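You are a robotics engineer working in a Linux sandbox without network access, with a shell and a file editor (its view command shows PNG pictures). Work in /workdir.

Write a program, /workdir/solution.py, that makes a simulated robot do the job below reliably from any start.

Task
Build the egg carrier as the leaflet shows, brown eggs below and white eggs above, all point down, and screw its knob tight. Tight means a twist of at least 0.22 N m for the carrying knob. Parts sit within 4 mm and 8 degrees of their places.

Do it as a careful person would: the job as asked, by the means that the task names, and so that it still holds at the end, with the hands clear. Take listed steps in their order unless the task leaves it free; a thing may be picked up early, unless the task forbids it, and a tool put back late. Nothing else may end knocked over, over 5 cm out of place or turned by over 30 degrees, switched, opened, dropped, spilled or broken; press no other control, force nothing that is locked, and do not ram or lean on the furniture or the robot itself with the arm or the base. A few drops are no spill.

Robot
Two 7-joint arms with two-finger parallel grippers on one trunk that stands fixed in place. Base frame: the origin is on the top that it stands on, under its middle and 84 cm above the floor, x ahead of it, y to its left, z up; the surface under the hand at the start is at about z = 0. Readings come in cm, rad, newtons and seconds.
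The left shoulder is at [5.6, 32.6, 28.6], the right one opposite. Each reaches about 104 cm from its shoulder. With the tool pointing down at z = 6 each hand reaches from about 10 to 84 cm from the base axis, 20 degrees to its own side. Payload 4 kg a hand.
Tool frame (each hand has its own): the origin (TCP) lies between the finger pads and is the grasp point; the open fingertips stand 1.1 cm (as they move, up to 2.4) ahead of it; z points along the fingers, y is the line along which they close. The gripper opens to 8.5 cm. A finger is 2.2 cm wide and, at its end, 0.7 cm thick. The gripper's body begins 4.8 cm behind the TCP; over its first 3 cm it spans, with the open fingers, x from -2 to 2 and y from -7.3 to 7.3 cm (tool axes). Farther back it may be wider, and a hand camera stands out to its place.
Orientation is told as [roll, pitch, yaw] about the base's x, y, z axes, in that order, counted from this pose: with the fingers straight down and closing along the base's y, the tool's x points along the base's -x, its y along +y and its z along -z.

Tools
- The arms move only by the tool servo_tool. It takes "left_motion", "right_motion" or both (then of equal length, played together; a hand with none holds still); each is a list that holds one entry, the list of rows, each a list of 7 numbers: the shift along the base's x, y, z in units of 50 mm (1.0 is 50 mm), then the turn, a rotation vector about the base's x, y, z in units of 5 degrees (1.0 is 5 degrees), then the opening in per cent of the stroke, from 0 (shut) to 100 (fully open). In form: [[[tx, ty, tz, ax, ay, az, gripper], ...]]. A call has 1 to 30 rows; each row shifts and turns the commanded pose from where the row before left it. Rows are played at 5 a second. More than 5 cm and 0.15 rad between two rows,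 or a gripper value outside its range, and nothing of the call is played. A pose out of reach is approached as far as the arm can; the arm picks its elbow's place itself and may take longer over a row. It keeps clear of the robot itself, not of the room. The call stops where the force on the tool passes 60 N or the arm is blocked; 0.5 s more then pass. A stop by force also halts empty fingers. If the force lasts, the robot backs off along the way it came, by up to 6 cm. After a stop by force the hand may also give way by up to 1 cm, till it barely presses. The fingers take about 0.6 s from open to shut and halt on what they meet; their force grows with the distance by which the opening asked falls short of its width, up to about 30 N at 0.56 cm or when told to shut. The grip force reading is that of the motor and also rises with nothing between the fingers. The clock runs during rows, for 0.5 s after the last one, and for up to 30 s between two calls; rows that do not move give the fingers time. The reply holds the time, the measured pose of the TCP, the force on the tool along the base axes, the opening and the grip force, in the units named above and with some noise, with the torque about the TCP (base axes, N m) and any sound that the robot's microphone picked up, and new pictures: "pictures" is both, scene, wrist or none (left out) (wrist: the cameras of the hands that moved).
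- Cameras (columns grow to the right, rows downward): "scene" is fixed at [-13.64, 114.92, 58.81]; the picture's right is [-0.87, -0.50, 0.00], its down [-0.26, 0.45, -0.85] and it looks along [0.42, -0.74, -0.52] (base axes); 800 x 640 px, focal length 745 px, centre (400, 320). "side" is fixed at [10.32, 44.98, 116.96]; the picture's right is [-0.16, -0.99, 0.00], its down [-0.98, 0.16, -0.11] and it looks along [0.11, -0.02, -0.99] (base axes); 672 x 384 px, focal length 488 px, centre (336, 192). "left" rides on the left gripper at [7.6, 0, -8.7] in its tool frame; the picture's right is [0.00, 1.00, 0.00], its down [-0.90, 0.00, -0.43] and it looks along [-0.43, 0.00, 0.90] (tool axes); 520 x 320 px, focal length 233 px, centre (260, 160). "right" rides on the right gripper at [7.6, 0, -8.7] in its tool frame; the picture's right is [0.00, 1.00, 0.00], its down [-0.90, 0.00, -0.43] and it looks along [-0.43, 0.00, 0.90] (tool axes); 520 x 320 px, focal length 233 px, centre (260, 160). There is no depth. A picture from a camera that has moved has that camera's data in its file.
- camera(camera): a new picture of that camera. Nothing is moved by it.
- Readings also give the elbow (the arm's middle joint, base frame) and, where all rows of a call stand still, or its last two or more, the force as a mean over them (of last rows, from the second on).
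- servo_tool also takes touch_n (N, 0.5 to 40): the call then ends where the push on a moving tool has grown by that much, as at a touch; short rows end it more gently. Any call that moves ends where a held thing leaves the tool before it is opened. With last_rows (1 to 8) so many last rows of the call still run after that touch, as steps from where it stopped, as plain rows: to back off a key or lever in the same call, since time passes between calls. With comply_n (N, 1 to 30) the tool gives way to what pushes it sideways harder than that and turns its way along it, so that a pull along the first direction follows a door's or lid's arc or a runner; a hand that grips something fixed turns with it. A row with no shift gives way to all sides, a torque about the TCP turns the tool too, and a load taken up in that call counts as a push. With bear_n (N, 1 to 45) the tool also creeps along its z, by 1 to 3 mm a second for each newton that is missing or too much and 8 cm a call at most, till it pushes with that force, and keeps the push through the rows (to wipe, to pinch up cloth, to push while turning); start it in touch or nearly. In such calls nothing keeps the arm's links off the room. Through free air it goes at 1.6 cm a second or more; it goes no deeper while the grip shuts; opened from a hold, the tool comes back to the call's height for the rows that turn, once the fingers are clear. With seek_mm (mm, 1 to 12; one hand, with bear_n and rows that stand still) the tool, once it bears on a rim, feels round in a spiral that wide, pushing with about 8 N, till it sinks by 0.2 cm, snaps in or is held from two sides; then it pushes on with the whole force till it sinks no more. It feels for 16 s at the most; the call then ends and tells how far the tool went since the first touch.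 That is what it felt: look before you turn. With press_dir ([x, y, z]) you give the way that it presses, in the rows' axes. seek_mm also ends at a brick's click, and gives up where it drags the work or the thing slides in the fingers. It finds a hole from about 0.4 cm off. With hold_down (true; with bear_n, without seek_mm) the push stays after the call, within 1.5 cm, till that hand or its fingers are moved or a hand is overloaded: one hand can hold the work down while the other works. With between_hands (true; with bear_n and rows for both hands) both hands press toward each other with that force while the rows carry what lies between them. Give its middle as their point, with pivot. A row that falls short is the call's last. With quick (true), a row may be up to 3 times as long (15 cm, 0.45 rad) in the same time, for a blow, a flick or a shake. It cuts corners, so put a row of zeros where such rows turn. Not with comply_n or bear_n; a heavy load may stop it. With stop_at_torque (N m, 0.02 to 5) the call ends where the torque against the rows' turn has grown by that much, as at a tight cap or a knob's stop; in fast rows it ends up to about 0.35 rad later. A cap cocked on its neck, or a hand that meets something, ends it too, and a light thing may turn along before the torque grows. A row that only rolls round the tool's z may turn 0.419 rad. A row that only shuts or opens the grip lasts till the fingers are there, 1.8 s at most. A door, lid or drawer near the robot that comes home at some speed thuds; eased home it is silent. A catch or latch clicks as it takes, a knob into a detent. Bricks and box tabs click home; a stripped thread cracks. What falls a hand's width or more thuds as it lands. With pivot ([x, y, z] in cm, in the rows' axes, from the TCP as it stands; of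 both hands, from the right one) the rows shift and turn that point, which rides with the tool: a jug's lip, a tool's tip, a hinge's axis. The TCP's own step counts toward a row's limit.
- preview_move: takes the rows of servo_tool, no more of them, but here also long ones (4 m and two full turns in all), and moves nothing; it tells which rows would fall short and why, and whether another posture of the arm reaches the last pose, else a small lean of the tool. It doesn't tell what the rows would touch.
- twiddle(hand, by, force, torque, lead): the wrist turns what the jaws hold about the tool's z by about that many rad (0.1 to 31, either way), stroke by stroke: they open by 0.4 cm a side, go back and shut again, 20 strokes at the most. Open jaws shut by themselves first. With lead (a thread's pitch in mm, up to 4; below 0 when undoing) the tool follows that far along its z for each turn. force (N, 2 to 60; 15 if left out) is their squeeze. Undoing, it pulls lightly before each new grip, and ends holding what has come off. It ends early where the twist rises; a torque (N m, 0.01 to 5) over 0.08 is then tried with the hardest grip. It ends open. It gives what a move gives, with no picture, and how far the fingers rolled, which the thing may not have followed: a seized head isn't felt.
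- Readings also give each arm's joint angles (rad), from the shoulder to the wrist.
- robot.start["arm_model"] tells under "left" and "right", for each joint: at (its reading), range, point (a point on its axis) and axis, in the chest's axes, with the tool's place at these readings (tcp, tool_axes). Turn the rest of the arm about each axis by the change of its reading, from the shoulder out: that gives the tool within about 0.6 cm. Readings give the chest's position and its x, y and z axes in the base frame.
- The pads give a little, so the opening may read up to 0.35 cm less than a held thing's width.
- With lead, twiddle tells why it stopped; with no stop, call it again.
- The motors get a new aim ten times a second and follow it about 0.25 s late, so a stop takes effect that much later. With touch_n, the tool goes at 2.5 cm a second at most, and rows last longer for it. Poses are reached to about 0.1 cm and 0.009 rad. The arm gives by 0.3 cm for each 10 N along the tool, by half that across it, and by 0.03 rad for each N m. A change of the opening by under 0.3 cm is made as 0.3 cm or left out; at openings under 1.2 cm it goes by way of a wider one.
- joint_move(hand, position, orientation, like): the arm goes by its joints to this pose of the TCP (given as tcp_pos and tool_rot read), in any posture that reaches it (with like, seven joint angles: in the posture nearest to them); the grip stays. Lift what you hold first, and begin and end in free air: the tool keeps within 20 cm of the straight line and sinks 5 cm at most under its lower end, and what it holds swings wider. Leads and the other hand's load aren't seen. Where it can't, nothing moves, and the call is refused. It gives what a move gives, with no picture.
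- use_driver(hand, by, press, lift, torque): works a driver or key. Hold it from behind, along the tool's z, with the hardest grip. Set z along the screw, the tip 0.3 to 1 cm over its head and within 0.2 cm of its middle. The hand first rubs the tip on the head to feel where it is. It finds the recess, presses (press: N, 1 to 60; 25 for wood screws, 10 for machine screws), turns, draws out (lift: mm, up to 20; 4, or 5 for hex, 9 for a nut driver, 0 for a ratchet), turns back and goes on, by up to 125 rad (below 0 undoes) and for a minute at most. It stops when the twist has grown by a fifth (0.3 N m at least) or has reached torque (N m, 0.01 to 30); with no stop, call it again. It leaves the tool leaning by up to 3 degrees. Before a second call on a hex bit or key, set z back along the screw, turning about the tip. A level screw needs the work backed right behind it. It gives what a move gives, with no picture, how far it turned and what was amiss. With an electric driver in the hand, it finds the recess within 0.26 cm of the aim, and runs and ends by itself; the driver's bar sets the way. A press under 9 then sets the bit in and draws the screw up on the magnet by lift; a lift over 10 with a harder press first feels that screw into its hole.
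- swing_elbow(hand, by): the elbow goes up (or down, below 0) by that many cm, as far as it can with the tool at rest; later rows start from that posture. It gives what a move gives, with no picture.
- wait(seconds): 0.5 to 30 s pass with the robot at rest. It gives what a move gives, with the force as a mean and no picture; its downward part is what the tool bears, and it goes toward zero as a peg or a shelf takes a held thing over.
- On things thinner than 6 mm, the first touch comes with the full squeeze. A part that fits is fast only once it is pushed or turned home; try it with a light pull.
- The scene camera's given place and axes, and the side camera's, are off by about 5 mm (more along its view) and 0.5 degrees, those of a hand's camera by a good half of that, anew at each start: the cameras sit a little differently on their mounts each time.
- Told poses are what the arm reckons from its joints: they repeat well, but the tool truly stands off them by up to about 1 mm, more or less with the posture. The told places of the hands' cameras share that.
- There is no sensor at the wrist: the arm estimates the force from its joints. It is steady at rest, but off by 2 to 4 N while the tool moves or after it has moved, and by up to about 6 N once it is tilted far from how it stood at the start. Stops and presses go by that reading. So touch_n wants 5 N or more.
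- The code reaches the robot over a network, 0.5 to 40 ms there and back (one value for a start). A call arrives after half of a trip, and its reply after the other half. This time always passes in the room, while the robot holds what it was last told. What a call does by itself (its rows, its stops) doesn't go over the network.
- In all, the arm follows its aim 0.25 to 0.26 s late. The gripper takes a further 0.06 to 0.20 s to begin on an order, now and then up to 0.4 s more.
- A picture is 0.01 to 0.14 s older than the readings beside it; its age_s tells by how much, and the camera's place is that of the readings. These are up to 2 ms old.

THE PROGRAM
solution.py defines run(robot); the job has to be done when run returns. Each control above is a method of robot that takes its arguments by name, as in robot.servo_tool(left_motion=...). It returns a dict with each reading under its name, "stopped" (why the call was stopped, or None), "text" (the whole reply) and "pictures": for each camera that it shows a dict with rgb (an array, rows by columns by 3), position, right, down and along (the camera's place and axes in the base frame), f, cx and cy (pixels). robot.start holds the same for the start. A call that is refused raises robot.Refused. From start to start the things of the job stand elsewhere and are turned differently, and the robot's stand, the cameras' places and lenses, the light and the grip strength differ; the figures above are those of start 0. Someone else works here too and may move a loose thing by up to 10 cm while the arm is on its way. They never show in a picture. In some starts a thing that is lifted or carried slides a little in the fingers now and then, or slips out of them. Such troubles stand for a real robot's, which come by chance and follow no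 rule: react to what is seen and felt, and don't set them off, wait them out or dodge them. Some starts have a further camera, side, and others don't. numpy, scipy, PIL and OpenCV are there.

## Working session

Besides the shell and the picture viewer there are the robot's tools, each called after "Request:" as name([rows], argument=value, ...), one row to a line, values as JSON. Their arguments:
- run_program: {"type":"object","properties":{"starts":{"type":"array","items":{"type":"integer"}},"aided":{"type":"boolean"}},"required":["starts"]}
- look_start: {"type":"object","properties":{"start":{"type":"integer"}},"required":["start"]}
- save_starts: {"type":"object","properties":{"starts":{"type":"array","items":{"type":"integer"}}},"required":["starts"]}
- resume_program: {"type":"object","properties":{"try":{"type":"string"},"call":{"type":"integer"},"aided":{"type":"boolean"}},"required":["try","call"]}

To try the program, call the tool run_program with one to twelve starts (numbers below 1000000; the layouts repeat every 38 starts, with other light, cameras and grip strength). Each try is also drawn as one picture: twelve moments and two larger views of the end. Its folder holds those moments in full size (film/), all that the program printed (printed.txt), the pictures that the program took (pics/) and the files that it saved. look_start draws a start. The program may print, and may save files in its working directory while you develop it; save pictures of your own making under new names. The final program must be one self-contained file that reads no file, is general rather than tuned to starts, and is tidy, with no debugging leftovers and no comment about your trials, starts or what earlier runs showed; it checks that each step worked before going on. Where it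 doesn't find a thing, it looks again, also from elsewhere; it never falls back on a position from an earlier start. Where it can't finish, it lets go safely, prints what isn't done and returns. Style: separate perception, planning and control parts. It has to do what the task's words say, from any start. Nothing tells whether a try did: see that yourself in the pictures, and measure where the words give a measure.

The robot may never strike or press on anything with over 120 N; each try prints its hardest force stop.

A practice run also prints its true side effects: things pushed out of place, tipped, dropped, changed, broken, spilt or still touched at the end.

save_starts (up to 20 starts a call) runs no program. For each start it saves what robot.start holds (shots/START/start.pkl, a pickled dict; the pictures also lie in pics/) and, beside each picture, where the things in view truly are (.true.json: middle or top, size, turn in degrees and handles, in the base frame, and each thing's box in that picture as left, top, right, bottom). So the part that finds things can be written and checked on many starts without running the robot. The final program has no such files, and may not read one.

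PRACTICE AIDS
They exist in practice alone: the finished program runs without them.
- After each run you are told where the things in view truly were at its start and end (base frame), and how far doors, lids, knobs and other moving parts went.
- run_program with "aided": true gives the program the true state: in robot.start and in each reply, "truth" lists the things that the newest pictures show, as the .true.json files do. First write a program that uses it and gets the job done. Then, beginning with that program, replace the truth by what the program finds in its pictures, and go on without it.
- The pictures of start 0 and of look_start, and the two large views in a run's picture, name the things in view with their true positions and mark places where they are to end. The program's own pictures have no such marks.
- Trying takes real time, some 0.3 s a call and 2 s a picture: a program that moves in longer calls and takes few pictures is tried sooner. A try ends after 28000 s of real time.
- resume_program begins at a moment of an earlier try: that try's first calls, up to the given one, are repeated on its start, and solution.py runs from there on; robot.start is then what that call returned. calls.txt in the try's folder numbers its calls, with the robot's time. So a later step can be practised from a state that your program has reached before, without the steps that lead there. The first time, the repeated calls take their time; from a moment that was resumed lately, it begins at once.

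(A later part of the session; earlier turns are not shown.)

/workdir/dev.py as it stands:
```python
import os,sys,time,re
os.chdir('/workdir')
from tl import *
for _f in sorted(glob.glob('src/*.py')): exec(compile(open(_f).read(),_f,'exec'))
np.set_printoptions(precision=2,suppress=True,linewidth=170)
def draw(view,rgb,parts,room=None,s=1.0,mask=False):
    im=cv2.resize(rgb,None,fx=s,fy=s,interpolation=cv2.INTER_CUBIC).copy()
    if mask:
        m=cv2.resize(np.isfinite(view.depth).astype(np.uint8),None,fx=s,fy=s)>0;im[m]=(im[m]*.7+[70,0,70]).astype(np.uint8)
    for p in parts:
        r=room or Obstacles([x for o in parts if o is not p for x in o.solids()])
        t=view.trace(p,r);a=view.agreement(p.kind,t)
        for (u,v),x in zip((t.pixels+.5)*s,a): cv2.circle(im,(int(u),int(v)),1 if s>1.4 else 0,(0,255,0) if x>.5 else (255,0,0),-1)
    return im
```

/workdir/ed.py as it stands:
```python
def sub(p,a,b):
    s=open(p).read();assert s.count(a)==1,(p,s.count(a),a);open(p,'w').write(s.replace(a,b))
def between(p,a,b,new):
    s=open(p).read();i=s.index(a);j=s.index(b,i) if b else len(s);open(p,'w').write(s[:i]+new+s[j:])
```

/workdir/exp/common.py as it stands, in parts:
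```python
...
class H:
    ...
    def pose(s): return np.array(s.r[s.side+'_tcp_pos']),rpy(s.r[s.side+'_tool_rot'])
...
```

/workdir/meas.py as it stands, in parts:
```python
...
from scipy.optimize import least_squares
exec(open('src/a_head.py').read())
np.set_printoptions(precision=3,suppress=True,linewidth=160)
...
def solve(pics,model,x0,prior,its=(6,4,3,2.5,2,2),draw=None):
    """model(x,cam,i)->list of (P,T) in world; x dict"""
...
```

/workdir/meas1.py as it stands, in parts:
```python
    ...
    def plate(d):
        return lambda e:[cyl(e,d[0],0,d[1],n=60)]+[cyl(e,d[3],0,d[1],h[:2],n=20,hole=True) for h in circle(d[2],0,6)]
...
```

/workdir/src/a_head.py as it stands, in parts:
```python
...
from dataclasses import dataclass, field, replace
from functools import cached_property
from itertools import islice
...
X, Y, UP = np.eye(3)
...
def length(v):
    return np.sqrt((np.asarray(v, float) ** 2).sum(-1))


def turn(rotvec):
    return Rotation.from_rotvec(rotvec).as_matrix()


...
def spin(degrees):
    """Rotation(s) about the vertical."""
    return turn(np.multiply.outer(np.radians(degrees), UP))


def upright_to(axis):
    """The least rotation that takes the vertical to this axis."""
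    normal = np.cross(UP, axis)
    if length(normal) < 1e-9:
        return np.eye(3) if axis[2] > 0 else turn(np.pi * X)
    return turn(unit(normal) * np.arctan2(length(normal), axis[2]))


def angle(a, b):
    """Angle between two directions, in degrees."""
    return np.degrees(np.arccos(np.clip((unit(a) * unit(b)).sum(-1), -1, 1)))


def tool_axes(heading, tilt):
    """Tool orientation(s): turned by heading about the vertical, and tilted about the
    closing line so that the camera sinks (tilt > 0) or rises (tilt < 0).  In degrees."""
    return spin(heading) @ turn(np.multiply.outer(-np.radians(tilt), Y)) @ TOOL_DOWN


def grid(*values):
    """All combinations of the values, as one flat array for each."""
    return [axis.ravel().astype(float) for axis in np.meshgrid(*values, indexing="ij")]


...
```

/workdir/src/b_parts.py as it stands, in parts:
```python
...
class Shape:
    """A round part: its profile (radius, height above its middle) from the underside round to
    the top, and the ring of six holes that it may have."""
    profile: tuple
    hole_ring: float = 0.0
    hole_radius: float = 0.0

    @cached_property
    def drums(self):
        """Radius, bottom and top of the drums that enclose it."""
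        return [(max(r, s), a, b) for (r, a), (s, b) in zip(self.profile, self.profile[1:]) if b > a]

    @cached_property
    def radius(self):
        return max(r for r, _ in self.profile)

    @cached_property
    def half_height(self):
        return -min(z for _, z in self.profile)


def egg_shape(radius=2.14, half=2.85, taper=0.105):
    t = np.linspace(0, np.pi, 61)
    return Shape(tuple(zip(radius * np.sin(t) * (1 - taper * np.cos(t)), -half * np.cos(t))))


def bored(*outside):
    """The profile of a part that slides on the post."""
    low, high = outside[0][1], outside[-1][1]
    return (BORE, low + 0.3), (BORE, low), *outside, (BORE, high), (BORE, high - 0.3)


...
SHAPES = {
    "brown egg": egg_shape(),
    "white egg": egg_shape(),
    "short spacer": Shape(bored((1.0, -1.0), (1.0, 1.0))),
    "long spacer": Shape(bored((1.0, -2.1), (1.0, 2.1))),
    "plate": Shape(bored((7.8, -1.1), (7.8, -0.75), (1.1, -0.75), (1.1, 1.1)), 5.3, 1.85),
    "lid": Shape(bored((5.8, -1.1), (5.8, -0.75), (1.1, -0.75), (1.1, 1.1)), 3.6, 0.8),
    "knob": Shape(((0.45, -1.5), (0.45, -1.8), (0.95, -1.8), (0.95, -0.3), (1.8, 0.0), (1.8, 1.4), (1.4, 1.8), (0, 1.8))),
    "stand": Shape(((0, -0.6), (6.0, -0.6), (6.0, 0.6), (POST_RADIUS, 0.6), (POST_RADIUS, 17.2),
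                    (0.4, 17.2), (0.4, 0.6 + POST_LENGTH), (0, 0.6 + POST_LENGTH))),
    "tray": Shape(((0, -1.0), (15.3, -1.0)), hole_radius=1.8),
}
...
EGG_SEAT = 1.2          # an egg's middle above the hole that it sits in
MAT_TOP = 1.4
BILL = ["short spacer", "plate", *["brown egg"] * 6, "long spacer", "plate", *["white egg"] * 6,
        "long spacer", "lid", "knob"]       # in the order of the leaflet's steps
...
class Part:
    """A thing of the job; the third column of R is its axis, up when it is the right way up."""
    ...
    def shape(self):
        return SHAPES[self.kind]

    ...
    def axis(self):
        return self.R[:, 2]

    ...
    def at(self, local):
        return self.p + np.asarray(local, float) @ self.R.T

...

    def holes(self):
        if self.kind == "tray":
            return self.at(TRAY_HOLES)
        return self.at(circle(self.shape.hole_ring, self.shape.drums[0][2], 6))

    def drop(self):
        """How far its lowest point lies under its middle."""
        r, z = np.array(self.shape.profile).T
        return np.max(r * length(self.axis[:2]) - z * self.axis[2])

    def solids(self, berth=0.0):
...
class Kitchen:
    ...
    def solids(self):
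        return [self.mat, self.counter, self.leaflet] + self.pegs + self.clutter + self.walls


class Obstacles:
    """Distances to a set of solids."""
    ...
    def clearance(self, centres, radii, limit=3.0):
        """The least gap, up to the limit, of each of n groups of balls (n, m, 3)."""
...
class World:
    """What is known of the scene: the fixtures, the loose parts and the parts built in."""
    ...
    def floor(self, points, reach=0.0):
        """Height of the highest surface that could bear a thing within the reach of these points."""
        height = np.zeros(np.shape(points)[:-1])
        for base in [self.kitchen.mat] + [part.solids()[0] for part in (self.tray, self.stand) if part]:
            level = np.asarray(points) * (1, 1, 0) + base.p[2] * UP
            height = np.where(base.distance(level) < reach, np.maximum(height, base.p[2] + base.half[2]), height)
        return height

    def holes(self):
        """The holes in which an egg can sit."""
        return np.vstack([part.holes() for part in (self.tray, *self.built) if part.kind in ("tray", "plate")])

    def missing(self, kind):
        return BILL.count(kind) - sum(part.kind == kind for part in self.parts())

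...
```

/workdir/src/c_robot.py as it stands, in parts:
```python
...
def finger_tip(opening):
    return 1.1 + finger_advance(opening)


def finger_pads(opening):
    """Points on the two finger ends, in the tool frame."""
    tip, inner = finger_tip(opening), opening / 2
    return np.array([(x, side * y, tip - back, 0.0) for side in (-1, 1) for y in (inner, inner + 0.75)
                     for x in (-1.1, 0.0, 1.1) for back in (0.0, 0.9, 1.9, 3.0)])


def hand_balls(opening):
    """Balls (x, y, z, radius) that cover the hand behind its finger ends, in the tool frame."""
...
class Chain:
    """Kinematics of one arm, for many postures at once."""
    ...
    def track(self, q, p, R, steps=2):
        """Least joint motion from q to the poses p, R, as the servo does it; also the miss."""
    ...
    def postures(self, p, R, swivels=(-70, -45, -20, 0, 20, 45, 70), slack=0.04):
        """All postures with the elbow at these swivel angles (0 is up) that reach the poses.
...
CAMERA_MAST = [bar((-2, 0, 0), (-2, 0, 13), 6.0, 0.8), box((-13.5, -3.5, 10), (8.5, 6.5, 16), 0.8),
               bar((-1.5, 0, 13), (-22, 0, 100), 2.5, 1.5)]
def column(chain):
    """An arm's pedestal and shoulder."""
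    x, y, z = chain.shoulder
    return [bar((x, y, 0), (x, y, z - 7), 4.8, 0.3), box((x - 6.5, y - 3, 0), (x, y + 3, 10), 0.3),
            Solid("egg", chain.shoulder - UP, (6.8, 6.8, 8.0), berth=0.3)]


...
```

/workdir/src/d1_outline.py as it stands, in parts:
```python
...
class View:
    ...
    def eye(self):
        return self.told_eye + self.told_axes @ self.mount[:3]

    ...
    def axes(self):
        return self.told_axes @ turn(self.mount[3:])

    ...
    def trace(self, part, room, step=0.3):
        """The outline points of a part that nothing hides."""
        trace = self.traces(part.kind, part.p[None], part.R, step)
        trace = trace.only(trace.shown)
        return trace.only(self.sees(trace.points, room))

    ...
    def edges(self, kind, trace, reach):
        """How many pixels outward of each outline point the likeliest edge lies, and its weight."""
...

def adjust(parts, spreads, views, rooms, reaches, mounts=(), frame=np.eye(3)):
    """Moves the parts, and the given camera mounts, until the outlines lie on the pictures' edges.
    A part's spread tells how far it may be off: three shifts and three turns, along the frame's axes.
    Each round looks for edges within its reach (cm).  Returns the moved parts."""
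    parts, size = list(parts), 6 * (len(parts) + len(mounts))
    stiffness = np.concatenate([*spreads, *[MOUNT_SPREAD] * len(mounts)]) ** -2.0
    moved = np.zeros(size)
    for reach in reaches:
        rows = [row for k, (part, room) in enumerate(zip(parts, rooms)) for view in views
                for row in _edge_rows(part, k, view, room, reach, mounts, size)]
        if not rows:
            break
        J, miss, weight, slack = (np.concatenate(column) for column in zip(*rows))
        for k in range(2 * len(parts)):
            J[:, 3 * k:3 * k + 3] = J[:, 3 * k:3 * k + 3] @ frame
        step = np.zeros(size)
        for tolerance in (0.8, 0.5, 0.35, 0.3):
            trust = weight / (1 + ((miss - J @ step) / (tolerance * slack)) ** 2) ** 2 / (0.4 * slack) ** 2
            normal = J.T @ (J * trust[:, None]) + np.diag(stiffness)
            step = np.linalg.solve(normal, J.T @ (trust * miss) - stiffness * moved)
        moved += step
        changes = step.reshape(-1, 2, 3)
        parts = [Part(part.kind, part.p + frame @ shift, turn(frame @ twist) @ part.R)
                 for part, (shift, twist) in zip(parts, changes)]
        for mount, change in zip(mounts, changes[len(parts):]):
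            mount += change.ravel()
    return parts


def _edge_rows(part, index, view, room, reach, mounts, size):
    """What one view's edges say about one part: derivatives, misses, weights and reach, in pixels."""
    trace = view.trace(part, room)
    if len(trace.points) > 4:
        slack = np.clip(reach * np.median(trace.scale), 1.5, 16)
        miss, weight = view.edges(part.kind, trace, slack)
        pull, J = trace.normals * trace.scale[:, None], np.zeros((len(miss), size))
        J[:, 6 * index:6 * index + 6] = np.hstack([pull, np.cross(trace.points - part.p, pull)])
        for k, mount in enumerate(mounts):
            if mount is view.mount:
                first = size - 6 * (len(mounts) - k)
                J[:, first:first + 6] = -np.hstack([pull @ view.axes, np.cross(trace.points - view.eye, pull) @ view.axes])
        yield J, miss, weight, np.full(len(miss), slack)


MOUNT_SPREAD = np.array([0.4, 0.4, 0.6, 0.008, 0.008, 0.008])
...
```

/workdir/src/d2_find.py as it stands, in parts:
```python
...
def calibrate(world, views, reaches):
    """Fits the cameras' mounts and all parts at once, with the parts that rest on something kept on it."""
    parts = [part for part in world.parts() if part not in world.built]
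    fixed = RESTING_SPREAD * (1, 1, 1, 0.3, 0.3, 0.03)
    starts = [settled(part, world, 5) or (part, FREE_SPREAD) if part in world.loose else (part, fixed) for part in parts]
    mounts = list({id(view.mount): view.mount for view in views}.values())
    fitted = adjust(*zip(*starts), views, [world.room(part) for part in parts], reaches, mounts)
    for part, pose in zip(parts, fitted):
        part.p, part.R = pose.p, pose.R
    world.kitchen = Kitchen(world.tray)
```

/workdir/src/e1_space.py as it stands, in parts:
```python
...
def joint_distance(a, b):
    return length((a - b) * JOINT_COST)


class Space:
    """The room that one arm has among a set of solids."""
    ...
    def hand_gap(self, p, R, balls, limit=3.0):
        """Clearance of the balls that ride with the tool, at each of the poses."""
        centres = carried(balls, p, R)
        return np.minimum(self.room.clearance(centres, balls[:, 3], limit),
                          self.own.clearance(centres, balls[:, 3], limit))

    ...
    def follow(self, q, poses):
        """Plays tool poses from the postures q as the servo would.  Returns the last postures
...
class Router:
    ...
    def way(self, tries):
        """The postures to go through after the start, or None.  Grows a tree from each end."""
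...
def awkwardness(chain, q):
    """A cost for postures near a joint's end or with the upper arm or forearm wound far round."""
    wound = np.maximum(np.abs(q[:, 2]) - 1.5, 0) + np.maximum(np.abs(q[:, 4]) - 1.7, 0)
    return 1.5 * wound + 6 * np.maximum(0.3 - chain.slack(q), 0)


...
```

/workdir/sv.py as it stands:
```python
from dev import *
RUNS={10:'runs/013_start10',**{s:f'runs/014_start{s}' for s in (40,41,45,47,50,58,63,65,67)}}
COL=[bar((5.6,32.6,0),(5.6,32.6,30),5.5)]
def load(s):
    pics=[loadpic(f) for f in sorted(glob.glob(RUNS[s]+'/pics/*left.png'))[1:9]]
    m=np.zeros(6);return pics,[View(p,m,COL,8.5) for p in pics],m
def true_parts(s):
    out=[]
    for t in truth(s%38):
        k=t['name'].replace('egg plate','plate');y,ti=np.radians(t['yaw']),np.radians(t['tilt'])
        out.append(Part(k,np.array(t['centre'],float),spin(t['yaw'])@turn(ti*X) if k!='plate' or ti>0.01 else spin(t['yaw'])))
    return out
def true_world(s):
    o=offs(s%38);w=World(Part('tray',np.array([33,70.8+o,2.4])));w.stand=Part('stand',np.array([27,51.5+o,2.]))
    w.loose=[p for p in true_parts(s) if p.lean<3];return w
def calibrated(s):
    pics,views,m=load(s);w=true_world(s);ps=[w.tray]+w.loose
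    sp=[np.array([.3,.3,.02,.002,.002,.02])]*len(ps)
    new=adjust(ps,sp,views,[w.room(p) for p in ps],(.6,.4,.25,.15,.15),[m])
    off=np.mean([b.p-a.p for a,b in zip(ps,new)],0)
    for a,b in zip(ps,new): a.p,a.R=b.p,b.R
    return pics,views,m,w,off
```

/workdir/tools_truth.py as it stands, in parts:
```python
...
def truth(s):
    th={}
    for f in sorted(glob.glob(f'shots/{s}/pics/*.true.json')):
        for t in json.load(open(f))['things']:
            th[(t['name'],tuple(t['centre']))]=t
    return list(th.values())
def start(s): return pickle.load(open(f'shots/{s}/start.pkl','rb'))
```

```bash
cd /workdir && cat > src/e2_grasp.py <<'EOF'
# =============================================================================
# Planning: grasps
# =============================================================================

RISE = 7.0              # the hand comes straight down from this far over a grasp
STEEPEST = 64.0         # the most that the tool leans from the vertical, in degrees


@dataclass
class Grips:
    """Ways to hold a part, in the part's frame: tool orientations R (t, 3, 3) and, for each of them,
    tool positions p (t, n, 3) with their costs (t, n)."""
    R: np.ndarray
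    p: np.ndarray
    cost: np.ndarray

    @staticmethod
    def of(held):
        """The one grip by which a part, given in the tool frame, is held."""
        return Grips(held.R.T[None], -(held.p @ held.R)[None, None], np.zeros((1, 1)))

    def only(self, cost):
        return replace(self, cost=cost)


@cache
def grips_for(kind):
    """The fingers always close across the part's axis; they differ in tilt and in where the pads lie."""
    width, low, high = SHAPES[kind].grip
    holed, span = SHAPES[kind].hole_ring, 90 if kind.endswith("spacer") else 180
    tilt, phase = grid(np.arange(-60, 61, 7.5) if holed else np.arange(-span, span, 7.5), (0, 15, 30, 45) if holed else (0,))
    R = tool_axes(phase, tilt)
    if low == high:
        aside, height = grid((-0.45, -0.2, 0, 0.2, 0.45), (low, low + 0.25))
    else:
        aside, height = grid((-0.66, -0.33, 0, 0.33, 0.66), np.arange(high + 0.1, max(low, -0.2), -0.33))
    middle = aside[:, None] * (spin(phase) @ X)[:, None] + height[:, None] * UP
    p = middle - (finger_tip(width) - 0.9) * R[:, None, :, 2]
    x, _, z = np.moveaxis((np.linspace(low, high, 24)[:, None] * UP - p[:, :, None]) @ R[:, None], -1, 0)
    inside = np.minimum(1.1 - np.abs(x), finger_tip(width) - z)
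    hold = 2 * inside.max(-1) if low == high else (high - low) * (inside > 0.05).mean(-1)
    return Grips(R, p, np.where(hold > 0.95, 1.5 / np.maximum(hold, 0.95), np.inf))


def twins(part):
    """The orientations in which a part looks the same as in its own."""
    if part.shape.hole_ring:
        return part.R @ spin(np.arange(0, 360, 60))
    level = spin(np.degrees(np.arctan2(part.axis[1], part.axis[0]))) @ turn(np.radians(part.lean) * Y)
    turns = (level if part.lean > 15 else upright_to(part.axis)) @ spin(np.arange(0, 360, 15))
    return np.vstack([turns, turns @ upright_to(-UP)]) if part.is_spacer else turns


@dataclass
class Grasp:
    """A tool pose at a part, with the posture from which the hand comes down to it, so far above."""
    p: np.ndarray
    R: np.ndarray
    q: np.ndarray
    rise: float
    opening: float


class Reach:
    """What it costs an arm to hold a part in one pose, for each grip and each twin of the pose.
    The space includes the part, so the open hand has to clear it on its way down and up."""

    def __init__(self, space, now, part, grips, opening, rise=RISE):
        self.chain, self.opening, self.rise = space.chain, opening, rise
        frames = twins(part)
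        self.R = frames @ grips.R[:, None]
        self.p = part.p + np.einsum("sij,tnj->tnsi", frames, grips.p)
        lean = angle(self.R[..., 2], -UP)
        self.costs = grips.cost[..., None] + np.where(lean < STEEPEST, (lean / 70) ** 2, np.inf)[:, None]
        self.q = np.zeros((*lean.shape, 7))
        self._rate_hand(space, part.shape.grip[0])
        self._rate_arm(space, now)

    def _rate_hand(self, space, width):
        pads = finger_pads(self.opening) + (0, 0, finger_tip(width) - finger_tip(self.opening), 0)
        body = hand_balls(self.opening)
        for balls, least, ample, lifts in ((pads, 0.1, 0.6, (0, 0.45, 1.3, 2.6)), (body[:44], 0.12, 1.0, (0, 1.5, 4)),
                                           (body[44:], 0.5, 2.0, (0, 3.5, self.rise))):
            gap = np.full(self.costs.shape, ample)
            for lift in lifts:
                t, n, s = index = np.nonzero(np.isfinite(self.costs) & (gap > least))
                gap[index] = np.minimum(gap[index], space.hand_gap(self.p[index] + lift * UP, self.R[t, s], balls, ample))
            self.costs += np.where(gap > least, 0.6 * ample / np.maximum(gap, least) - 0.6, np.inf)

    def _rate_arm(self, space, now):
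        t, s = np.nonzero(np.isfinite(self.costs).any(1))
        p, R = self.p[t, self.costs[t, :, s].argmin(1), s], self.R[t, s]
        index, q = self.chain.postures(p + self.rise * UP, R, swivels=(-75, -50, -25, 0, 25, 50, 75), slack=0.1)
        best = np.full(self.q.shape[:2], np.inf)
        if len(q):
            _, gap, slack = space.follow(q, [(p[index] + share * self.rise * UP, R[index]) for share in (0.5, 0.0)])
            cost = (0.3 * joint_distance(q, now) + 0.5 * awkwardness(self.chain, q) + 1.5 / np.maximum(gap, 0.1) - 0.5
                    + 8 * np.maximum(0.25 - slack, 0) + np.where((gap > 0.6) & (slack > 0.08), 0, np.inf))
            order = np.argsort(-cost)
            best[t[index[order]], s[index[order]]] = cost[order]
            self.q[t[index[order]], s[index[order]]] = q[order]
        self.costs += best[:, None]

    @property
    def cost(self):
        """The cost of each grip."""
        return self.costs.min(2)

    def grasps(self, extra=0.0, count=4):
        """The cheapest grasps, each with another orientation; extra is a further cost for each grip."""
        costs = self.costs + np.asarray(extra)[..., None]
        for t, s in np.transpose(np.unravel_index(np.argsort(costs.min(1), axis=None)[:count], self.q.shape[:2])):
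            n = np.argmin(costs[t, :, s])
            if np.isfinite(costs[t, n, s]):
                p, R = self.p[t, n, s], self.R[t, s]
                yield Grasp(p, R, self.chain.track(self.q[t, s][None], p + self.rise * UP, R)[0][0], self.rise, self.opening)
EOF
python - <<'EOF'
from ed import *
B='src/b_parts.py'
sub('src/a_head.py','import cached_property','import cache, cached_property')
sub(B,'''    the top, and the ring of six holes that it may have."""
    profile: tuple
''','''    the top, the width and the stretch of its axis at which it is gripped, and the ring of six
    holes that it may have."""
    profile: tuple
    grip: tuple = ()
''')
sub(B,'''-half * np.cos(t))))''','''-half * np.cos(t))), (2 * radius, 0.3, 0.3))''')
sub(B,'Shape(bored((1.0, -1.0), (1.0, 1.0)))','Shape(bored((1.0, -1.0), (1.0, 1.0)), (2.0, -1.0, 1.0))')
sub(B,'Shape(bored((1.0, -2.1), (1.0, 2.1)))','Shape(bored((1.0, -2.1), (1.0, 2.1)), (2.0, -2.1, 2.1))')
sub(B,'(1.1, 1.1)), 5.3, 1.85)','(1.1, 1.1)), (2.2, -0.75, 1.1), 5.3, 1.85)')
sub(B,'(1.1, 1.1)), 3.6, 0.8)','(1.1, 1.1)), (2.2, -0.75, 1.1), 3.6, 0.8)')
sub(B,'(1.8, 1.4), (1.4, 1.8), (0, 1.8))),','(1.8, 1.4), (1.4, 1.8), (0, 1.8)),\n                  (3.6, 0.0, 1.4)),')
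sub(B,'Shape(((0, -1.0), (15.3, -1.0)), hole_radius=1.8)','Shape(((0, -1.0), (15.3, -1.0)))')
EOF
cat > t10.py <<'EOF'
from sv import *
st=start(0);CH={k:Chain(st['arm_model'][k],np.array([0,0,28.6])) for k in ('left','right')}
def space(w,side,*extra):
    o=CH['right' if side=='left' else 'left']
    return Space(CH[side],w.solids()+CAMERA_MAST+column(o)+[x for e in extra for x in e.solids()])
def desc(r):
    g=next(r.grasps(),None)
    if g is None: return '   -   '
    ts=np.unique(np.nonzero(np.isfinite(r.cost))[0])
    return f'{r.cost.min():.1f}/{len(ts)}'
if __name__=='__main__':
  for side in sys.argv[1:]:
    now=np.array(st[side+'_joint angles'])
    for y0 in (21.5,31.5,41.5,51.5,61.5,71.5):
        w=World(Part('tray',np.array([33,y0+19.3,2.4])));w.stand=Part('stand',np.array([27,y0,2.]));z=2.6;o=[];t=time.time()
        w.loose=[Part('white egg',h+1.2*UP) for h in w.tray.holes()]
        o.append('tray '+' '.join(desc(Reach(space(w,side),now,w.loose[i],grips_for('white egg'),5.2)) for i in (0,2,4,9,11)))
        for k in BILL:
            if k.endswith('egg'):
                if w.built[-1].kind=='plate':
                    eg=[Part(k,h+1.2*UP) for h in w.built[-1].holes()];w.built+=eg
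                    o.append('eggs '+' '.join(desc(Reach(space(w,side),now,e,grips_for(k),4.28+.55)) for e in eg))
                continue
            p=Part(k,np.array([27,y0,z+SHAPES[k].half_height]),spin(-90));z+=2*p.shape.half_height;w.built.append(p);G=grips_for(k)
            if k=='knob': G=G.only(np.where((G.R[:,2,2]<-.999)[:,None]&(np.abs(G.p[...,0])<.01),G.cost,np.inf));w.stand,keep=None,w.stand
            o.append(k[:5]+' '+desc(Reach(space(w,side),now,p,G,p.shape.grip[0]+.8,22.5-p.p[2]+p.shape.half_height)))
        print(side,y0,round(time.time()-t),' | '.join(o),flush=True)
EOF
export OMP_NUM_THREADS=1 OPENBLAS_NUM_THREADS=1; python t10.py left > /tmp/a.txt & python t10.py right > /tmp/b.txt; wait; cat /tmp/a.txt /tmp/b.txt
```

```text
left 21.5 16 tray 2.9/10 1.7/16 2.2/15 2.6/13 2.2/9 | short 2.6/5 | plate 2.7/24 | eggs 2.8/6 3.0/9 3.8/5 4.2/2    -    3.6/8 | long  1.8/12 | plate 2.3/56 | eggs 2.4/7 2.6/9 2.6/7 3.0/7 3.7/7 3.0/9 | long  1.3/17 | lid 1.7/68 | knob 1.7/1
left 31.5 15 tray 2.0/11 1.5/17 1.6/15 2.6/13 2.2/9 | short 2.6/5 | plate 2.5/18 | eggs 3.9/4 3.8/7 3.8/7 4.1/4 5.6/4 4.8/4 | long  1.8/12 | plate 2.2/46 | eggs 2.7/7 2.6/9 2.6/9 2.9/7 4.5/5 4.0/6 | long  1.3/17 | lid 1.7/68 | knob 1.6/1
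left 41.5 16 tray 1.5/12 1.5/17 1.5/15 2.2/13 2.2/9 | short 3.6/2 | plate 2.8/15 | eggs 4.3/2 4.1/5 2.9/9 3.1/5 3.9/6 6.3/2 | long  1.8/12 | plate 2.2/56 | eggs 3.0/7 2.5/7 2.5/9 2.5/7 3.0/9 3.9/7 | long  1.2/17 | lid 1.5/68 | knob 1.6/1
left 51.5 16 tray 1.5/17 1.5/17 1.5/15 2.2/13 2.2/9 | short 2.4/5 | plate 2.4/18 | eggs 3.7/3 3.5/5 2.9/9 2.8/7 2.8/9 4.7/4 | long  1.8/12 | plate 2.2/56 | eggs 2.5/5 2.5/7 2.8/9 2.5/9 2.5/9 2.8/9 | long  1.2/17 | lid 1.6/68 | knob 1.6/1
left 61.5 15 tray 1.5/17 1.6/17 1.6/15 2.2/13 2.2/9 | short 2.3/6 | plate 2.4/23 | eggs 2.9/5 3.1/7 2.9/9 2.8/9 2.8/9 2.8/9 | long  1.8/12 | plate 2.2/56 | eggs 2.4/9 2.7/7 2.9/9 2.5/9 2.5/9 2.4/9 | long  1.4/17 | lid 1.8/68 | knob 1.8/1
left 71.5 15 tray 1.5/17 1.6/17 1.6/15 2.2/13 2.3/9 | short 2.3/6 | plate 2.5/24 | eggs 2.9/9 3.0/9 2.9/9 2.9/9 2.9/9 2.8/9 | long  1.9/12 | plate 2.3/56 | eggs 2.4/9 2.8/9 2.9/9 2.6/9 2.5/9 2.5/9 | long  1.5/17 | lid 1.8/68 | knob 1.9/1
right 21.5 15 tray 1.3/17 2.0/7 1.6/8 1.9/11 2.8/2 | short 2.2/6 | plate 2.3/18 | eggs 2.6/9 2.9/9 2.7/7 2.6/5 2.6/9 2.6/9 | long  1.7/12 | plate 2.1/56 | eggs 2.2/9 2.5/9 2.5/4 2.3/8 2.4/9 2.2/9 | long  1.2/17 | lid 1.5/68 | knob 1.6/1
right 31.5 14 tray 2.0/11 3.5/1 2.4/4 2.5/9    -    | short 2.2/5 | plate 2.4/17 | eggs 2.6/7 2.9/9    -       -    3.2/7 2.8/9 | long  1.7/12 | plate 2.1/56 | eggs 2.2/8 2.6/9 4.0/1 4.2/1 2.7/8 2.3/9 | long  1.3/16 | lid 1.7/64 | knob    -   
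right 41.5 14 tray 3.5/2    -       -    2.7/3    -    | short 2.3/5 | plate 2.4/23 | eggs 2.7/5 3.0/6    -       -       -    2.8/8 | long  1.7/11 | plate 2.1/47 | eggs 2.6/6 2.7/6    -       -    3.6/2 2.7/6 | long  1.5/12 | lid 1.9/48 | knob    -   
right 51.5 14 tray    -       -       -       -       -    | short 2.2/4 | plate 2.4/14 | eggs 4.6/1 4.7/2    -       -       -       -    | long  1.8/7 | plate 2.2/24 | eggs    -       -       -       -       -       -    | long  1.7/8 | lid 2.2/28 | knob    -   
right 61.5 13 tray    -       -       -       -       -    | short 3.3/1 | plate 2.8/4 | eggs    -       -       -       -       -       -    | long  2.1/2 | plate 2.7/4 | eggs    -       -       -       -       -       -    | long  2.1/2 | lid 2.7/4 | knob    -   
right 71.5 13 tray    -       -       -       -       -    | short    -    | plate    -    | eggs    -       -       -       -       -       -    | long     -    | plate    -    | eggs    -       -       -       -       -       -    | long     -    | lid    -    | knob    -   
```

```bash
cd /workdir && cat > t11.py <<'EOF'
from t10 import *
now=np.array(st['left_joint angles'])
def lie(p,az,lean): return Part(p.kind,p.p,spin(az)@turn(np.radians(lean)*Y))
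for s in map(int,sys.argv[1:]):
    w=true_world(s);T=truth(s);ps=true_parts(s)
    w.loose=[p if t['tilt']<3 else lie(p,0,t['tilt'] if p.kind!='plate' else 0) for p,t in zip(ps,T)]
    o=[]
    for i,(p,t) in enumerate(zip(list(w.loose),T)):
        if p.is_egg and abs(p.p[2]-4.6)<.05: continue
        G=grips_for(p.kind);op=p.shape.grip[0]+(.9 if p.is_egg else 1.2)
        if t['tilt']>3 and p.kind!='plate':
            r=[]
            for az in ((0,45,90,135) if p.is_egg else (0,)):
                w.loose[i]=q=lie(p,az,t['tilt']);R=Reach(space(w,'left'),now,q,G,op);ok=np.isfinite(R.cost).any(1)
                tl=angle(G.R[ok][:,:,2],-UP);r.append(f'{R.cost.min():.1f}/{tl.min():.0f}°' if ok.any() else '-')
            o.append(f"{p.kind[:5]}({p.p[0]:.0f},{p.p[1]:.0f},{t['tilt']}°) "+' '.join(r))
        else:
            if not p.is_egg: G=G.only(np.where((angle(G.R[:,:,2],-UP)>35)[:,None],G.cost,np.inf))
            c=Reach(space(w,'left'),now,p,G,op).cost.min()
            if c>3.5: o.append(f'{p.kind[:5]}({p.p[0]:.0f},{p.p[1]:.0f}) {c:.1f}')
    if o: print(s,'; '.join(o),flush=True)
EOF
export OMP_NUM_THREADS=1 OPENBLAS_NUM_THREADS=1; python t11.py $(seq 0 18) > /tmp/a.txt & python t11.py $(seq 19 37) > /tmp/b.txt; wait; cat /tmp/a.txt /tmp/b.txt
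```

```text
0 short(16,44,90°) 3.0/38°; brown(9,73,114°) 1.4/68° 1.5/52° 1.4/68° 1.4/52°
1 white(54,49,76°) - - - 2.4/30°
2 white(59,43,114°) - - 4.9/90° 2.3/52°
3 white(54,96,93°) 2.0/120° 2.0/112° 4.4/112° -
7 brown(12,72,93°) 1.4/60° 1.4/45° 1.4/45° 1.4/30°; white(54,68,114°) - - - 2.5/60°
9 short(16,57,90°) 2.2/30°
10 short(16,17,90°) 2.5/60°; long (50,20,48°) 1.3/75°
12 white(53,52,89°) 5.4/112° - - -
17 brown(4,44,81°) 2.7/23° 2.2/23° 1.9/23° 1.9/23°
19 brown(7,54,114°) 2.2/60° 1.5/52° 1.5/52° 1.5/52°
20 brown(8,48,79°) 3.7/23° 1.8/23° 1.7/23° 1.8/23°; white(55,67,113°) - - - 4.6/68°
23 white(10,54,96°) 2.9/45° 1.5/38° 1.5/38° 1.5/38°
25 long (16,42,90°) 3.1/38°
27 brown(13,70,92°) 1.3/60° 1.4/45° 1.4/38° 1.3/38°; brown(7,81,113°) 1.5/52° 1.5/52° 1.5/75° 1.5/52°; brown(12,58,84°) 1.7/30° 1.5/30° 1.4/38° 1.5/23°
29 brown(13,29,85°) 4.6/30° - - 2.1/120°; white(57,54,114°) 2.1/135° - 2.6/90° 1.9/52°
32 long (15,26,90°) 3.5/52°
35 white(53,52,85°) 2.5/105° 3.6/60° 2.3/60° 2.2/38°
36 white(53,54,82°) 2.1/105° - - -
37 brown(9,65,109°) 1.4/68° 1.4/52° 1.4/52° 1.4/52°
```

```bash
cd /workdir && python - <<'EOF'
from ed import *
G='src/e2_grasp.py'
between(G,'@dataclass\nclass Grips','def twins','''@dataclass
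class Grips:
    """Ways to hold a part, in the part's frame: tool orientations R (t, 3, 3) and, for each of them,
    tool positions p (t, n, 3) with their costs (t, n).  The fingers then stand the width apart."""
    R: np.ndarray
    p: np.ndarray
    cost: np.ndarray
    width: float

    @staticmethod
    def of(held, width):
        """The one grip by which a part, given in the tool frame, is held."""
        return Grips(held.R.T[None], -(held.p @ held.R)[None, None], np.zeros((1, 1)), width)

    def only(self, allowed):
        return replace(self, cost=np.where(allowed, self.cost, np.inf))


@cache
def square_grips(kind):
    """Grips that close squarely across the part's axis; they differ in tilt and in where the pads lie."""
    width, low, high = SHAPES[kind].grip
    holed, span = SHAPES[kind].hole_ring, 90 if kind.endswith("spacer") else 180
    tilt, phase = grid(np.arange(-60, 61, 7.5) if holed else np.arange(-span, span, 7.5), (0, 15, 30, 45) if holed else (0,))
    R = tool_axes(phase, tilt)
    if low == high:
        aside, height = grid((-0.45, -0.2, 0, 0.2, 0.45), (low, low + 0.25))
    else:
        aside, height = grid((-0.66, -0.33, 0, 0.33, 0.66), np.arange(high + 0.1, max(low, -0.2), -0.33))
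    middle = aside[:, None] * (spin(phase) @ X)[:, None] + height[:, None] * UP
    p = middle - (finger_tip(width) - 0.9) * R[:, None, :, 2]
    x, _, z = np.moveaxis((np.linspace(low, high, 24)[:, None] * UP - p[:, :, None]) @ R[:, None], -1, 0)
    inside = np.minimum(1.1 - np.abs(x), finger_tip(width) - z)
    hold = 2 * inside.max(-1) if low == high else (high - low) * (inside > 0.05).mean(-1)
    return Grips(R, p, np.where(hold > 0.95, 1.5 / np.maximum(hold, 0.95), np.inf), width)


def skew_grips(kind, skew):
    """Grips on an egg that close askew to its axis by so many degrees: enough to get it out of a corner."""
    shape, (side, tilt) = SHAPES[kind], grid((-1, 1), np.arange(-180, 180, 15))
    width = 2 * np.hypot(shape.radius * np.cos(np.radians(skew)), shape.half_height * np.sin(np.radians(skew)))
    R = turn(np.radians(skew * side)[:, None] * X) @ tool_axes(0 * tilt, tilt)
    p = 0.15 * UP - (finger_tip(width) - 1.2) * R[:, None, :, 2]
    return Grips(R, p, np.full(p.shape[:2], 1.5 + skew / 90), width)


''')
sub(G,'''    rise: float
    opening: float
''','''    rise: float
    width: float
    opening: float
''')
sub(G,'''    def __init__(self, space, now, part, grips, opening, rise=RISE):
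        self.chain, self.opening, self.rise = space.chain, opening, rise''','''    def __init__(self, space, now, part, grips, play, rise):
        self.chain, self.width, self.opening, self.rise = space.chain, grips.width, grips.width + play, rise''')
sub(G,'self._rate_hand(space, part.shape.grip[0])','self._rate_hand(space)')
sub(G,'def _rate_hand(self, space, width):','def _rate_hand(self, space):')
sub(G,'finger_tip(width) - finger_tip(self.opening)','finger_tip(self.width) - finger_tip(self.opening)')
sub(G,'''                yield Grasp(p, R, self.chain.track(self.q[t, s][None], p + self.rise * UP, R)[0][0], self.rise, self.opening)
''','''                (q,), _ = self.chain.track(self.q[t, s][None], p + self.rise * UP, R)
                yield Grasp(p, R, q, self.rise, self.width, self.opening)


class Planner:
    """Plans how an arm, now in a given posture, gets a part to a goal: at once, or by way of
    stages where it sets the part down to take it anew.  fixtures are the solids beyond the world's."""

    GOOD_ENOUGH, STAGE_COST = 7.5, 2.0

    def __init__(self, world, chain, now, fixtures, part):
        self.world, self.chain, self.now, self.part = world, chain, now, part
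        self.solids = world.solids([part]) + fixtures

    def reach(self, pose, grips, placing):
        space = Space(self.chain, self.solids + pose.solids())
        play = (0.55 if placing else 0.9) if pose.is_egg else (0.8 if placing else 1.3)
        rise = RISE
        if self.world.on_post(pose):
            rise = self.world.post_top + 1.5 - (pose.p[2] - pose.shape.half_height)
            if placing and pose.kind == "knob" and grips.cost.size > 1:
                grips = grips.only((angle(grips.R[:, :, 2], -UP) < 1)[:, None] & (length(grips.p[..., :2]) < 0.01))
        return Reach(space, self.now, pose, grips, play, rise)

    def transfer(self, goal):
        """The grasps to try on the part, and the pose to which it then goes; no grasps if there is no way."""
        grips = square_grips(goal.kind)
        final = self.reach(goal, grips, True).cost
        start = self.reach(self.part, grips.only(np.isfinite(final)), False)
        options = [((start.cost + final).min(), start, final, goal)]
        if options[0][0] > self.GOOD_ENOUGH:
            stages = self.stages()
            costs = np.array([self.reach(stage, grips, False).cost for stage in stages])
            onward = (costs + final).min((1, 2)) + self.STAGE_COST
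            onward = np.minimum(onward, ((costs[:, None] + costs).min((2, 3)) + onward).min(1) + self.STAGE_COST)
            for skew in (0, 22, 45, 68, 90) if goal.is_egg else (0,):
                held = skew_grips(goal.kind, skew) if skew else grips
                start = self.reach(self.part, held, False)
                if start.cost.min() + onward.min() + 1.5 < min(option[0] for option in options):
                    for stage, cost, rest in zip(stages, costs, onward):
                        cost = self.reach(stage, held.only(np.isfinite(start.cost)), True).cost if skew else cost
                        options.append(((start.cost + cost).min() + rest, start, cost, stage))
        log('  options', sorted(round(o[0], 1) for o in options)[:4])  # DEV
        total, start, extra, target = min(options, key=lambda option: option[0])
        return list(start.grasps(extra)) if np.isfinite(total) else [], target

    def stages(self):
        """Poses in which the part can be set down: on the freest stretch of the mat, or in the tray."""
        world, kind = self.world, self.part.kind
        spots = world.spots(1.5)
        spots = spots[world.floor(spots) == MAT_TOP]
        edge = np.min(world.kitchen.mat.half[:2] - np.abs(spots - world.kitchen.mat.p)[:, :2], 1)
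        things = Obstacles([solid for solid in self.solids if solid.p[2] + solid.half[2] > MAT_TOP + 0.1])
        free = np.minimum(things.clearance(spots[:, None] + UP, np.zeros(1), 12.0), edge + 2) - self.part.shape.radius
        far = length((spots - self.chain.base)[:, :2])
        spot = spots[np.argmax(np.minimum(free, 6) - 0.08 * np.abs(far - 45) - 0.02 * length(spots - world.stand.p))]
        turns = [] if self.part.is_egg else [self.part.R if self.part.lean < 3 else np.eye(3)]
        if not self.part.shape.hole_ring:
            turns += list(spin(np.arange(0, 180 if self.part.is_spacer else 360, 60)) @ upright_to(X))
        poses = [Part(kind, spot + Part(kind, spot, R).drop() * UP, R) for R in turns]
        if self.part.is_egg:
            seats = world.tray.holes() + EGG_SEAT * UP
            others = np.array([part.p for part in world.parts() if part is not self.part and part is not world.tray])
            apart = np.sort(length(seats[:, None] - others), 1)
            order = np.argsort(-np.minimum(apart[:, :3], 9).sum(1))
            poses += [Part(kind, seats[k]) for k in order if apart[k, 0] > 4.5][:3]
        return poses

    def hole_order(self, plate):
        """The plate's holes in opposite pairs, which keep it level; those hardest to reach come first,
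        while they have no neighbours."""
        eggs = [Part(self.part.kind, hole + EGG_SEAT * UP) for hole in plate.holes()]
        bare, costs = self.solids, []
        for egg in eggs:
            self.solids = bare + [solid for other in eggs if other is not egg for solid in other.solids()]
            costs.append(self.reach(egg, square_grips(egg.kind), True).cost.min())
        self.solids = bare
        pairs = sorted(range(3), key=lambda k: -max(costs[k], costs[k + 3]))
        return [k for pair in pairs for k in (pair, pair + 3)]
''')
B='src/b_parts.py'
sub(B,'''    def missing(self, kind):''','''    @property
    def post_top(self):
        return self.stand.at(self.stand.shape.profile[-1][1] * UP)[2]

    def on_post(self, part):
        return not part.is_egg and length((part.p - self.stand.p)[:2]) < 0.8 and part.lean < 15

    def missing(self, kind):''')
D='src/d1_outline.py'
between(D,'def adjust(','def _edge_rows','''def adjust(parts, spreads, views, rooms, reaches, mounts=(), frame=np.eye(3)):
    """Moves the parts, and the given camera mounts, until the outlines lie on the pictures' edges.
    A part's spread tells how far it may be off: three shifts and three turns, along the frame's axes.
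    Parts beyond the last spread ride on the first part.  Each round looks for edges within its
    reach (cm).  Returns the moved parts."""
    bodies = [k if k < len(spreads) else 0 for k in range(len(parts))]
    stiffness = np.concatenate([*spreads, *[MOUNT_SPREAD] * len(mounts)]) ** -2.0
    moved = np.zeros(len(stiffness))
    for reach in reaches:
        rows = [row for part, k, room in zip(parts, bodies, rooms) for view in views
                for row in _edge_rows(part, parts[k].p, k, view, room, reach, mounts, len(moved))]
        if not rows:
            break
        J, miss, weight, slack = (np.concatenate(column) for column in zip(*rows))
        for k in range(2 * len(spreads)):
            J[:, 3 * k:3 * k + 3] = J[:, 3 * k:3 * k + 3] @ frame
        step = np.zeros(len(moved))
        for tolerance in (0.8, 0.5, 0.35, 0.3):
            trust = weight / (1 + ((miss - J @ step) / (tolerance * slack)) ** 2) ** 2 / (0.4 * slack) ** 2
            normal = J.T @ (J * trust[:, None]) + np.diag(stiffness)
            step = np.linalg.solve(normal, J.T @ (trust * miss) - stiffness * moved)
        moved += step
        changes = step.reshape(-1, 2, 3)
        parts = [part.turned(turn(frame @ changes[k, 1]), parts[k].p).shifted(frame @ changes[k, 0])
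                 for part, k in zip(parts, bodies)]
        for mount, change in zip(mounts, changes[len(spreads):]):
            mount += change.ravel()
    return parts


''')
sub(D,'def _edge_rows(part, index, view,','def _edge_rows(part, pivot, index, view,')
sub(D,'np.cross(trace.points - part.p, pull)','np.cross(trace.points - pivot, pull)')
sub(B,'''    def holes(self):
        if self.kind == "tray":''','''    def shifted(self, by):
        return Part(self.kind, self.p + by, self.R)

    def turned(self, R, pivot):
        return Part(self.kind, pivot + R @ (self.p - pivot), R @ self.R)

    def take_pose(self, other):
        self.p, self.R = other.p, other.R

    def holes(self):
        if self.kind == "tray":''')
sub('src/d2_find.py','part.p, part.R = pose.p, pose.R','part.take_pose(pose)')
EOF
cat > src/a_log.py <<'EOF'
import time  # DEV
np.set_printoptions(precision=2, suppress=True, linewidth=200)  # DEV
CLOCK = [0.0, 0]  # DEV
def log(*a): print(f'[{CLOCK[1]} t{CLOCK[0]:.0f} c{time.process_time():.0f}]', *[round(float(x), 2) if isinstance(x, (float, np.floating)) else x for x in a], file=open('log.txt', 'a'))  # DEV
EOF
cat > t11.py <<'EOF'
from sv import *
log=lambda *a:print(*a,end=' ')
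st=start(0);CH={k:Chain(st['arm_model'][k],np.array([0,0,28.6])) for k in ('left','right')}
now=np.array(st['left_joint angles'])
def lie(p,az,lean): return Part(p.kind,p.p,spin(az)@turn(np.radians(lean)*Y))
for s in map(int,sys.argv[1:]):
    w=true_world(s);T=truth(s);ps=true_parts(s)
    w.loose=[p if t['tilt']<3 else lie(p,0,t['tilt'] if p.kind!='plate' else 0) for p,t in zip(ps,T)]
    for i,(p,t) in enumerate(zip(list(w.loose),T)):
        if t['tilt']>3 and p.kind!='plate':
          for az in ((0,90,225) if p.is_egg else (0,)):
            w.loose[i]=q=lie(p,az,t['tilt']);t0=time.time()
            if p.is_egg: w.built=[Part('plate',w.stand.p*(1,1,0)+5.7*UP,spin(90))];goal=Part(p.kind,w.built[0].holes()[0]+1.2*UP)
            else: w.built=[];goal=Part(p.kind,w.stand.p*(1,1,0)+(3.6 if 'short' in p.kind else 8.9)*UP)
            print(s,p.kind[:5],p.p[:2],t['tilt'],az,end='')
            g,tg=Planner(w,CH['left'],now,CAMERA_MAST+column(CH['right']),q).transfer(goal)
            print('goal' if tg is goal else (tg.p.round(0).tolist(),round(tg.lean)),g and (round(g[0].width,1),round(angle(g[0].R[:,2],-UP))),f'{time.time()-t0:.0f}s',flush=True)
EOF
export OMP_NUM_THREADS=1 OPENBLAS_NUM_THREADS=1; python t11.py 0 1 2 3 10 12 > /tmp/a.txt & python t11.py 17 20 29 32 36 > /tmp/b.txt; wait; cat /tmp/a.txt /tmp/b.txt | sed 's/np.float64//g; s/[()]//g'
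```

```text
0 short [15.6 43.9] 90 0[40.0, 2.0, 2.0], 90 2.0, 37 2s
0 brown [ 9.3 72.6] 114 0[35.0, 38.0, 4.0], 90 4.3, 16 4s
0 brown [ 9.3 72.6] 114 90[35.0, 38.0, 4.0], 90 4.3, 16 5s
0 brown [ 9.3 72.6] 114 225goal 4.3, 63 4s
1 white [54.5 49.1] 76 0[24.0, -13.0, 4.0], 90 5.1, 50 3s
1 white [54.5 49.1] 76 90[24.0, -13.0, 4.0], 90 5.1, 25 3s
1 white [54.5 49.1] 76 225[24.0, -13.0, 4.0], 90 5.5, 32 3s
2 white [59.3 43. ] 114 0goal [] 2s
2 white [59.3 43. ] 114 90[42.0, 19.0, 4.0], 90 5.1, 23 2s
2 white [59.3 43. ] 114 225[42.0, 19.0, 4.0], 90 5.5, 30 2s
3 white [53.8 95.8] 93 0[41.0, 28.0, 4.0], 90 4.3, 27 3s
3 white [53.8 95.8] 93 90[41.0, 28.0, 4.0], 90 4.3, 24 5s
3 white [53.8 95.8] 93 225goal 4.3, 33 0s
10 short [15.9 16.7] 90 0[23.0, -8.0, 2.0], 90 2.0, 30 2s
10 long  [50.  20.2] 48 0[23.0, -8.0, 2.0], 90 2.0, 27 5s
12 white [53.  51.7] 89 0[38.0, 2.0, 4.0], 90 4.3, 28 2s
12 white [53.  51.7] 89 90[38.0, 2.0, 4.0], 90 5.5, 30 3s
12 white [53.  51.7] 89 225[38.0, 2.0, 4.0], 90 4.5, 29 2s
17 brown [ 3.6 44.1] 81 0goal 4.3, 58 2s
17 brown [ 3.6 44.1] 81 90goal 4.3, 44 1s
17 brown [ 3.6 44.1] 81 225[29.0, 10.0, 4.0], 90 4.3, 47 3s
20 brown [ 8.5 47.7] 79 0goal 4.3, 30 3s
20 brown [ 8.5 47.7] 79 90goal 4.3, 41 1s
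20 brown [ 8.5 47.7] 79 225[41.0, 4.0, 4.0], 90 4.3, 41 3s
20 white [55.  67.4] 113 0goal [] 3s
20 white [55.  67.4] 113 90goal [] 3s
20 white [55.  67.4] 113 225goal [] 3s
29 brown [12.6 28.8] 85 0goal 4.3, 42 3s
29 brown [12.6 28.8] 85 90goal [] 3s
29 brown [12.6 28.8] 85 225goal [] 3s
29 white [57.1 54.3] 114 0[35.0, 8.0, 4.0], 90 4.3, 36 3s
29 white [57.1 54.3] 114 90[35.0, 8.0, 4.0], 90 4.3, 24 4s
29 white [57.1 54.3] 114 225[35.0, 8.0, 4.0], 90 5.1, 38 4s
32 long  [14.7 26.1] 90 0goal 2.0, 37 2s
36 white [52.8 54.2] 82 0[35.0, 17.0, 4.0], 90 4.3, 31 3s
36 white [52.8 54.2] 82 90[35.0, 17.0, 4.0], 90 5.5, 28 3s
36 white [52.8 54.2] 82 225[35.0, 17.0, 4.0], 90 5.1, 29 3s
```

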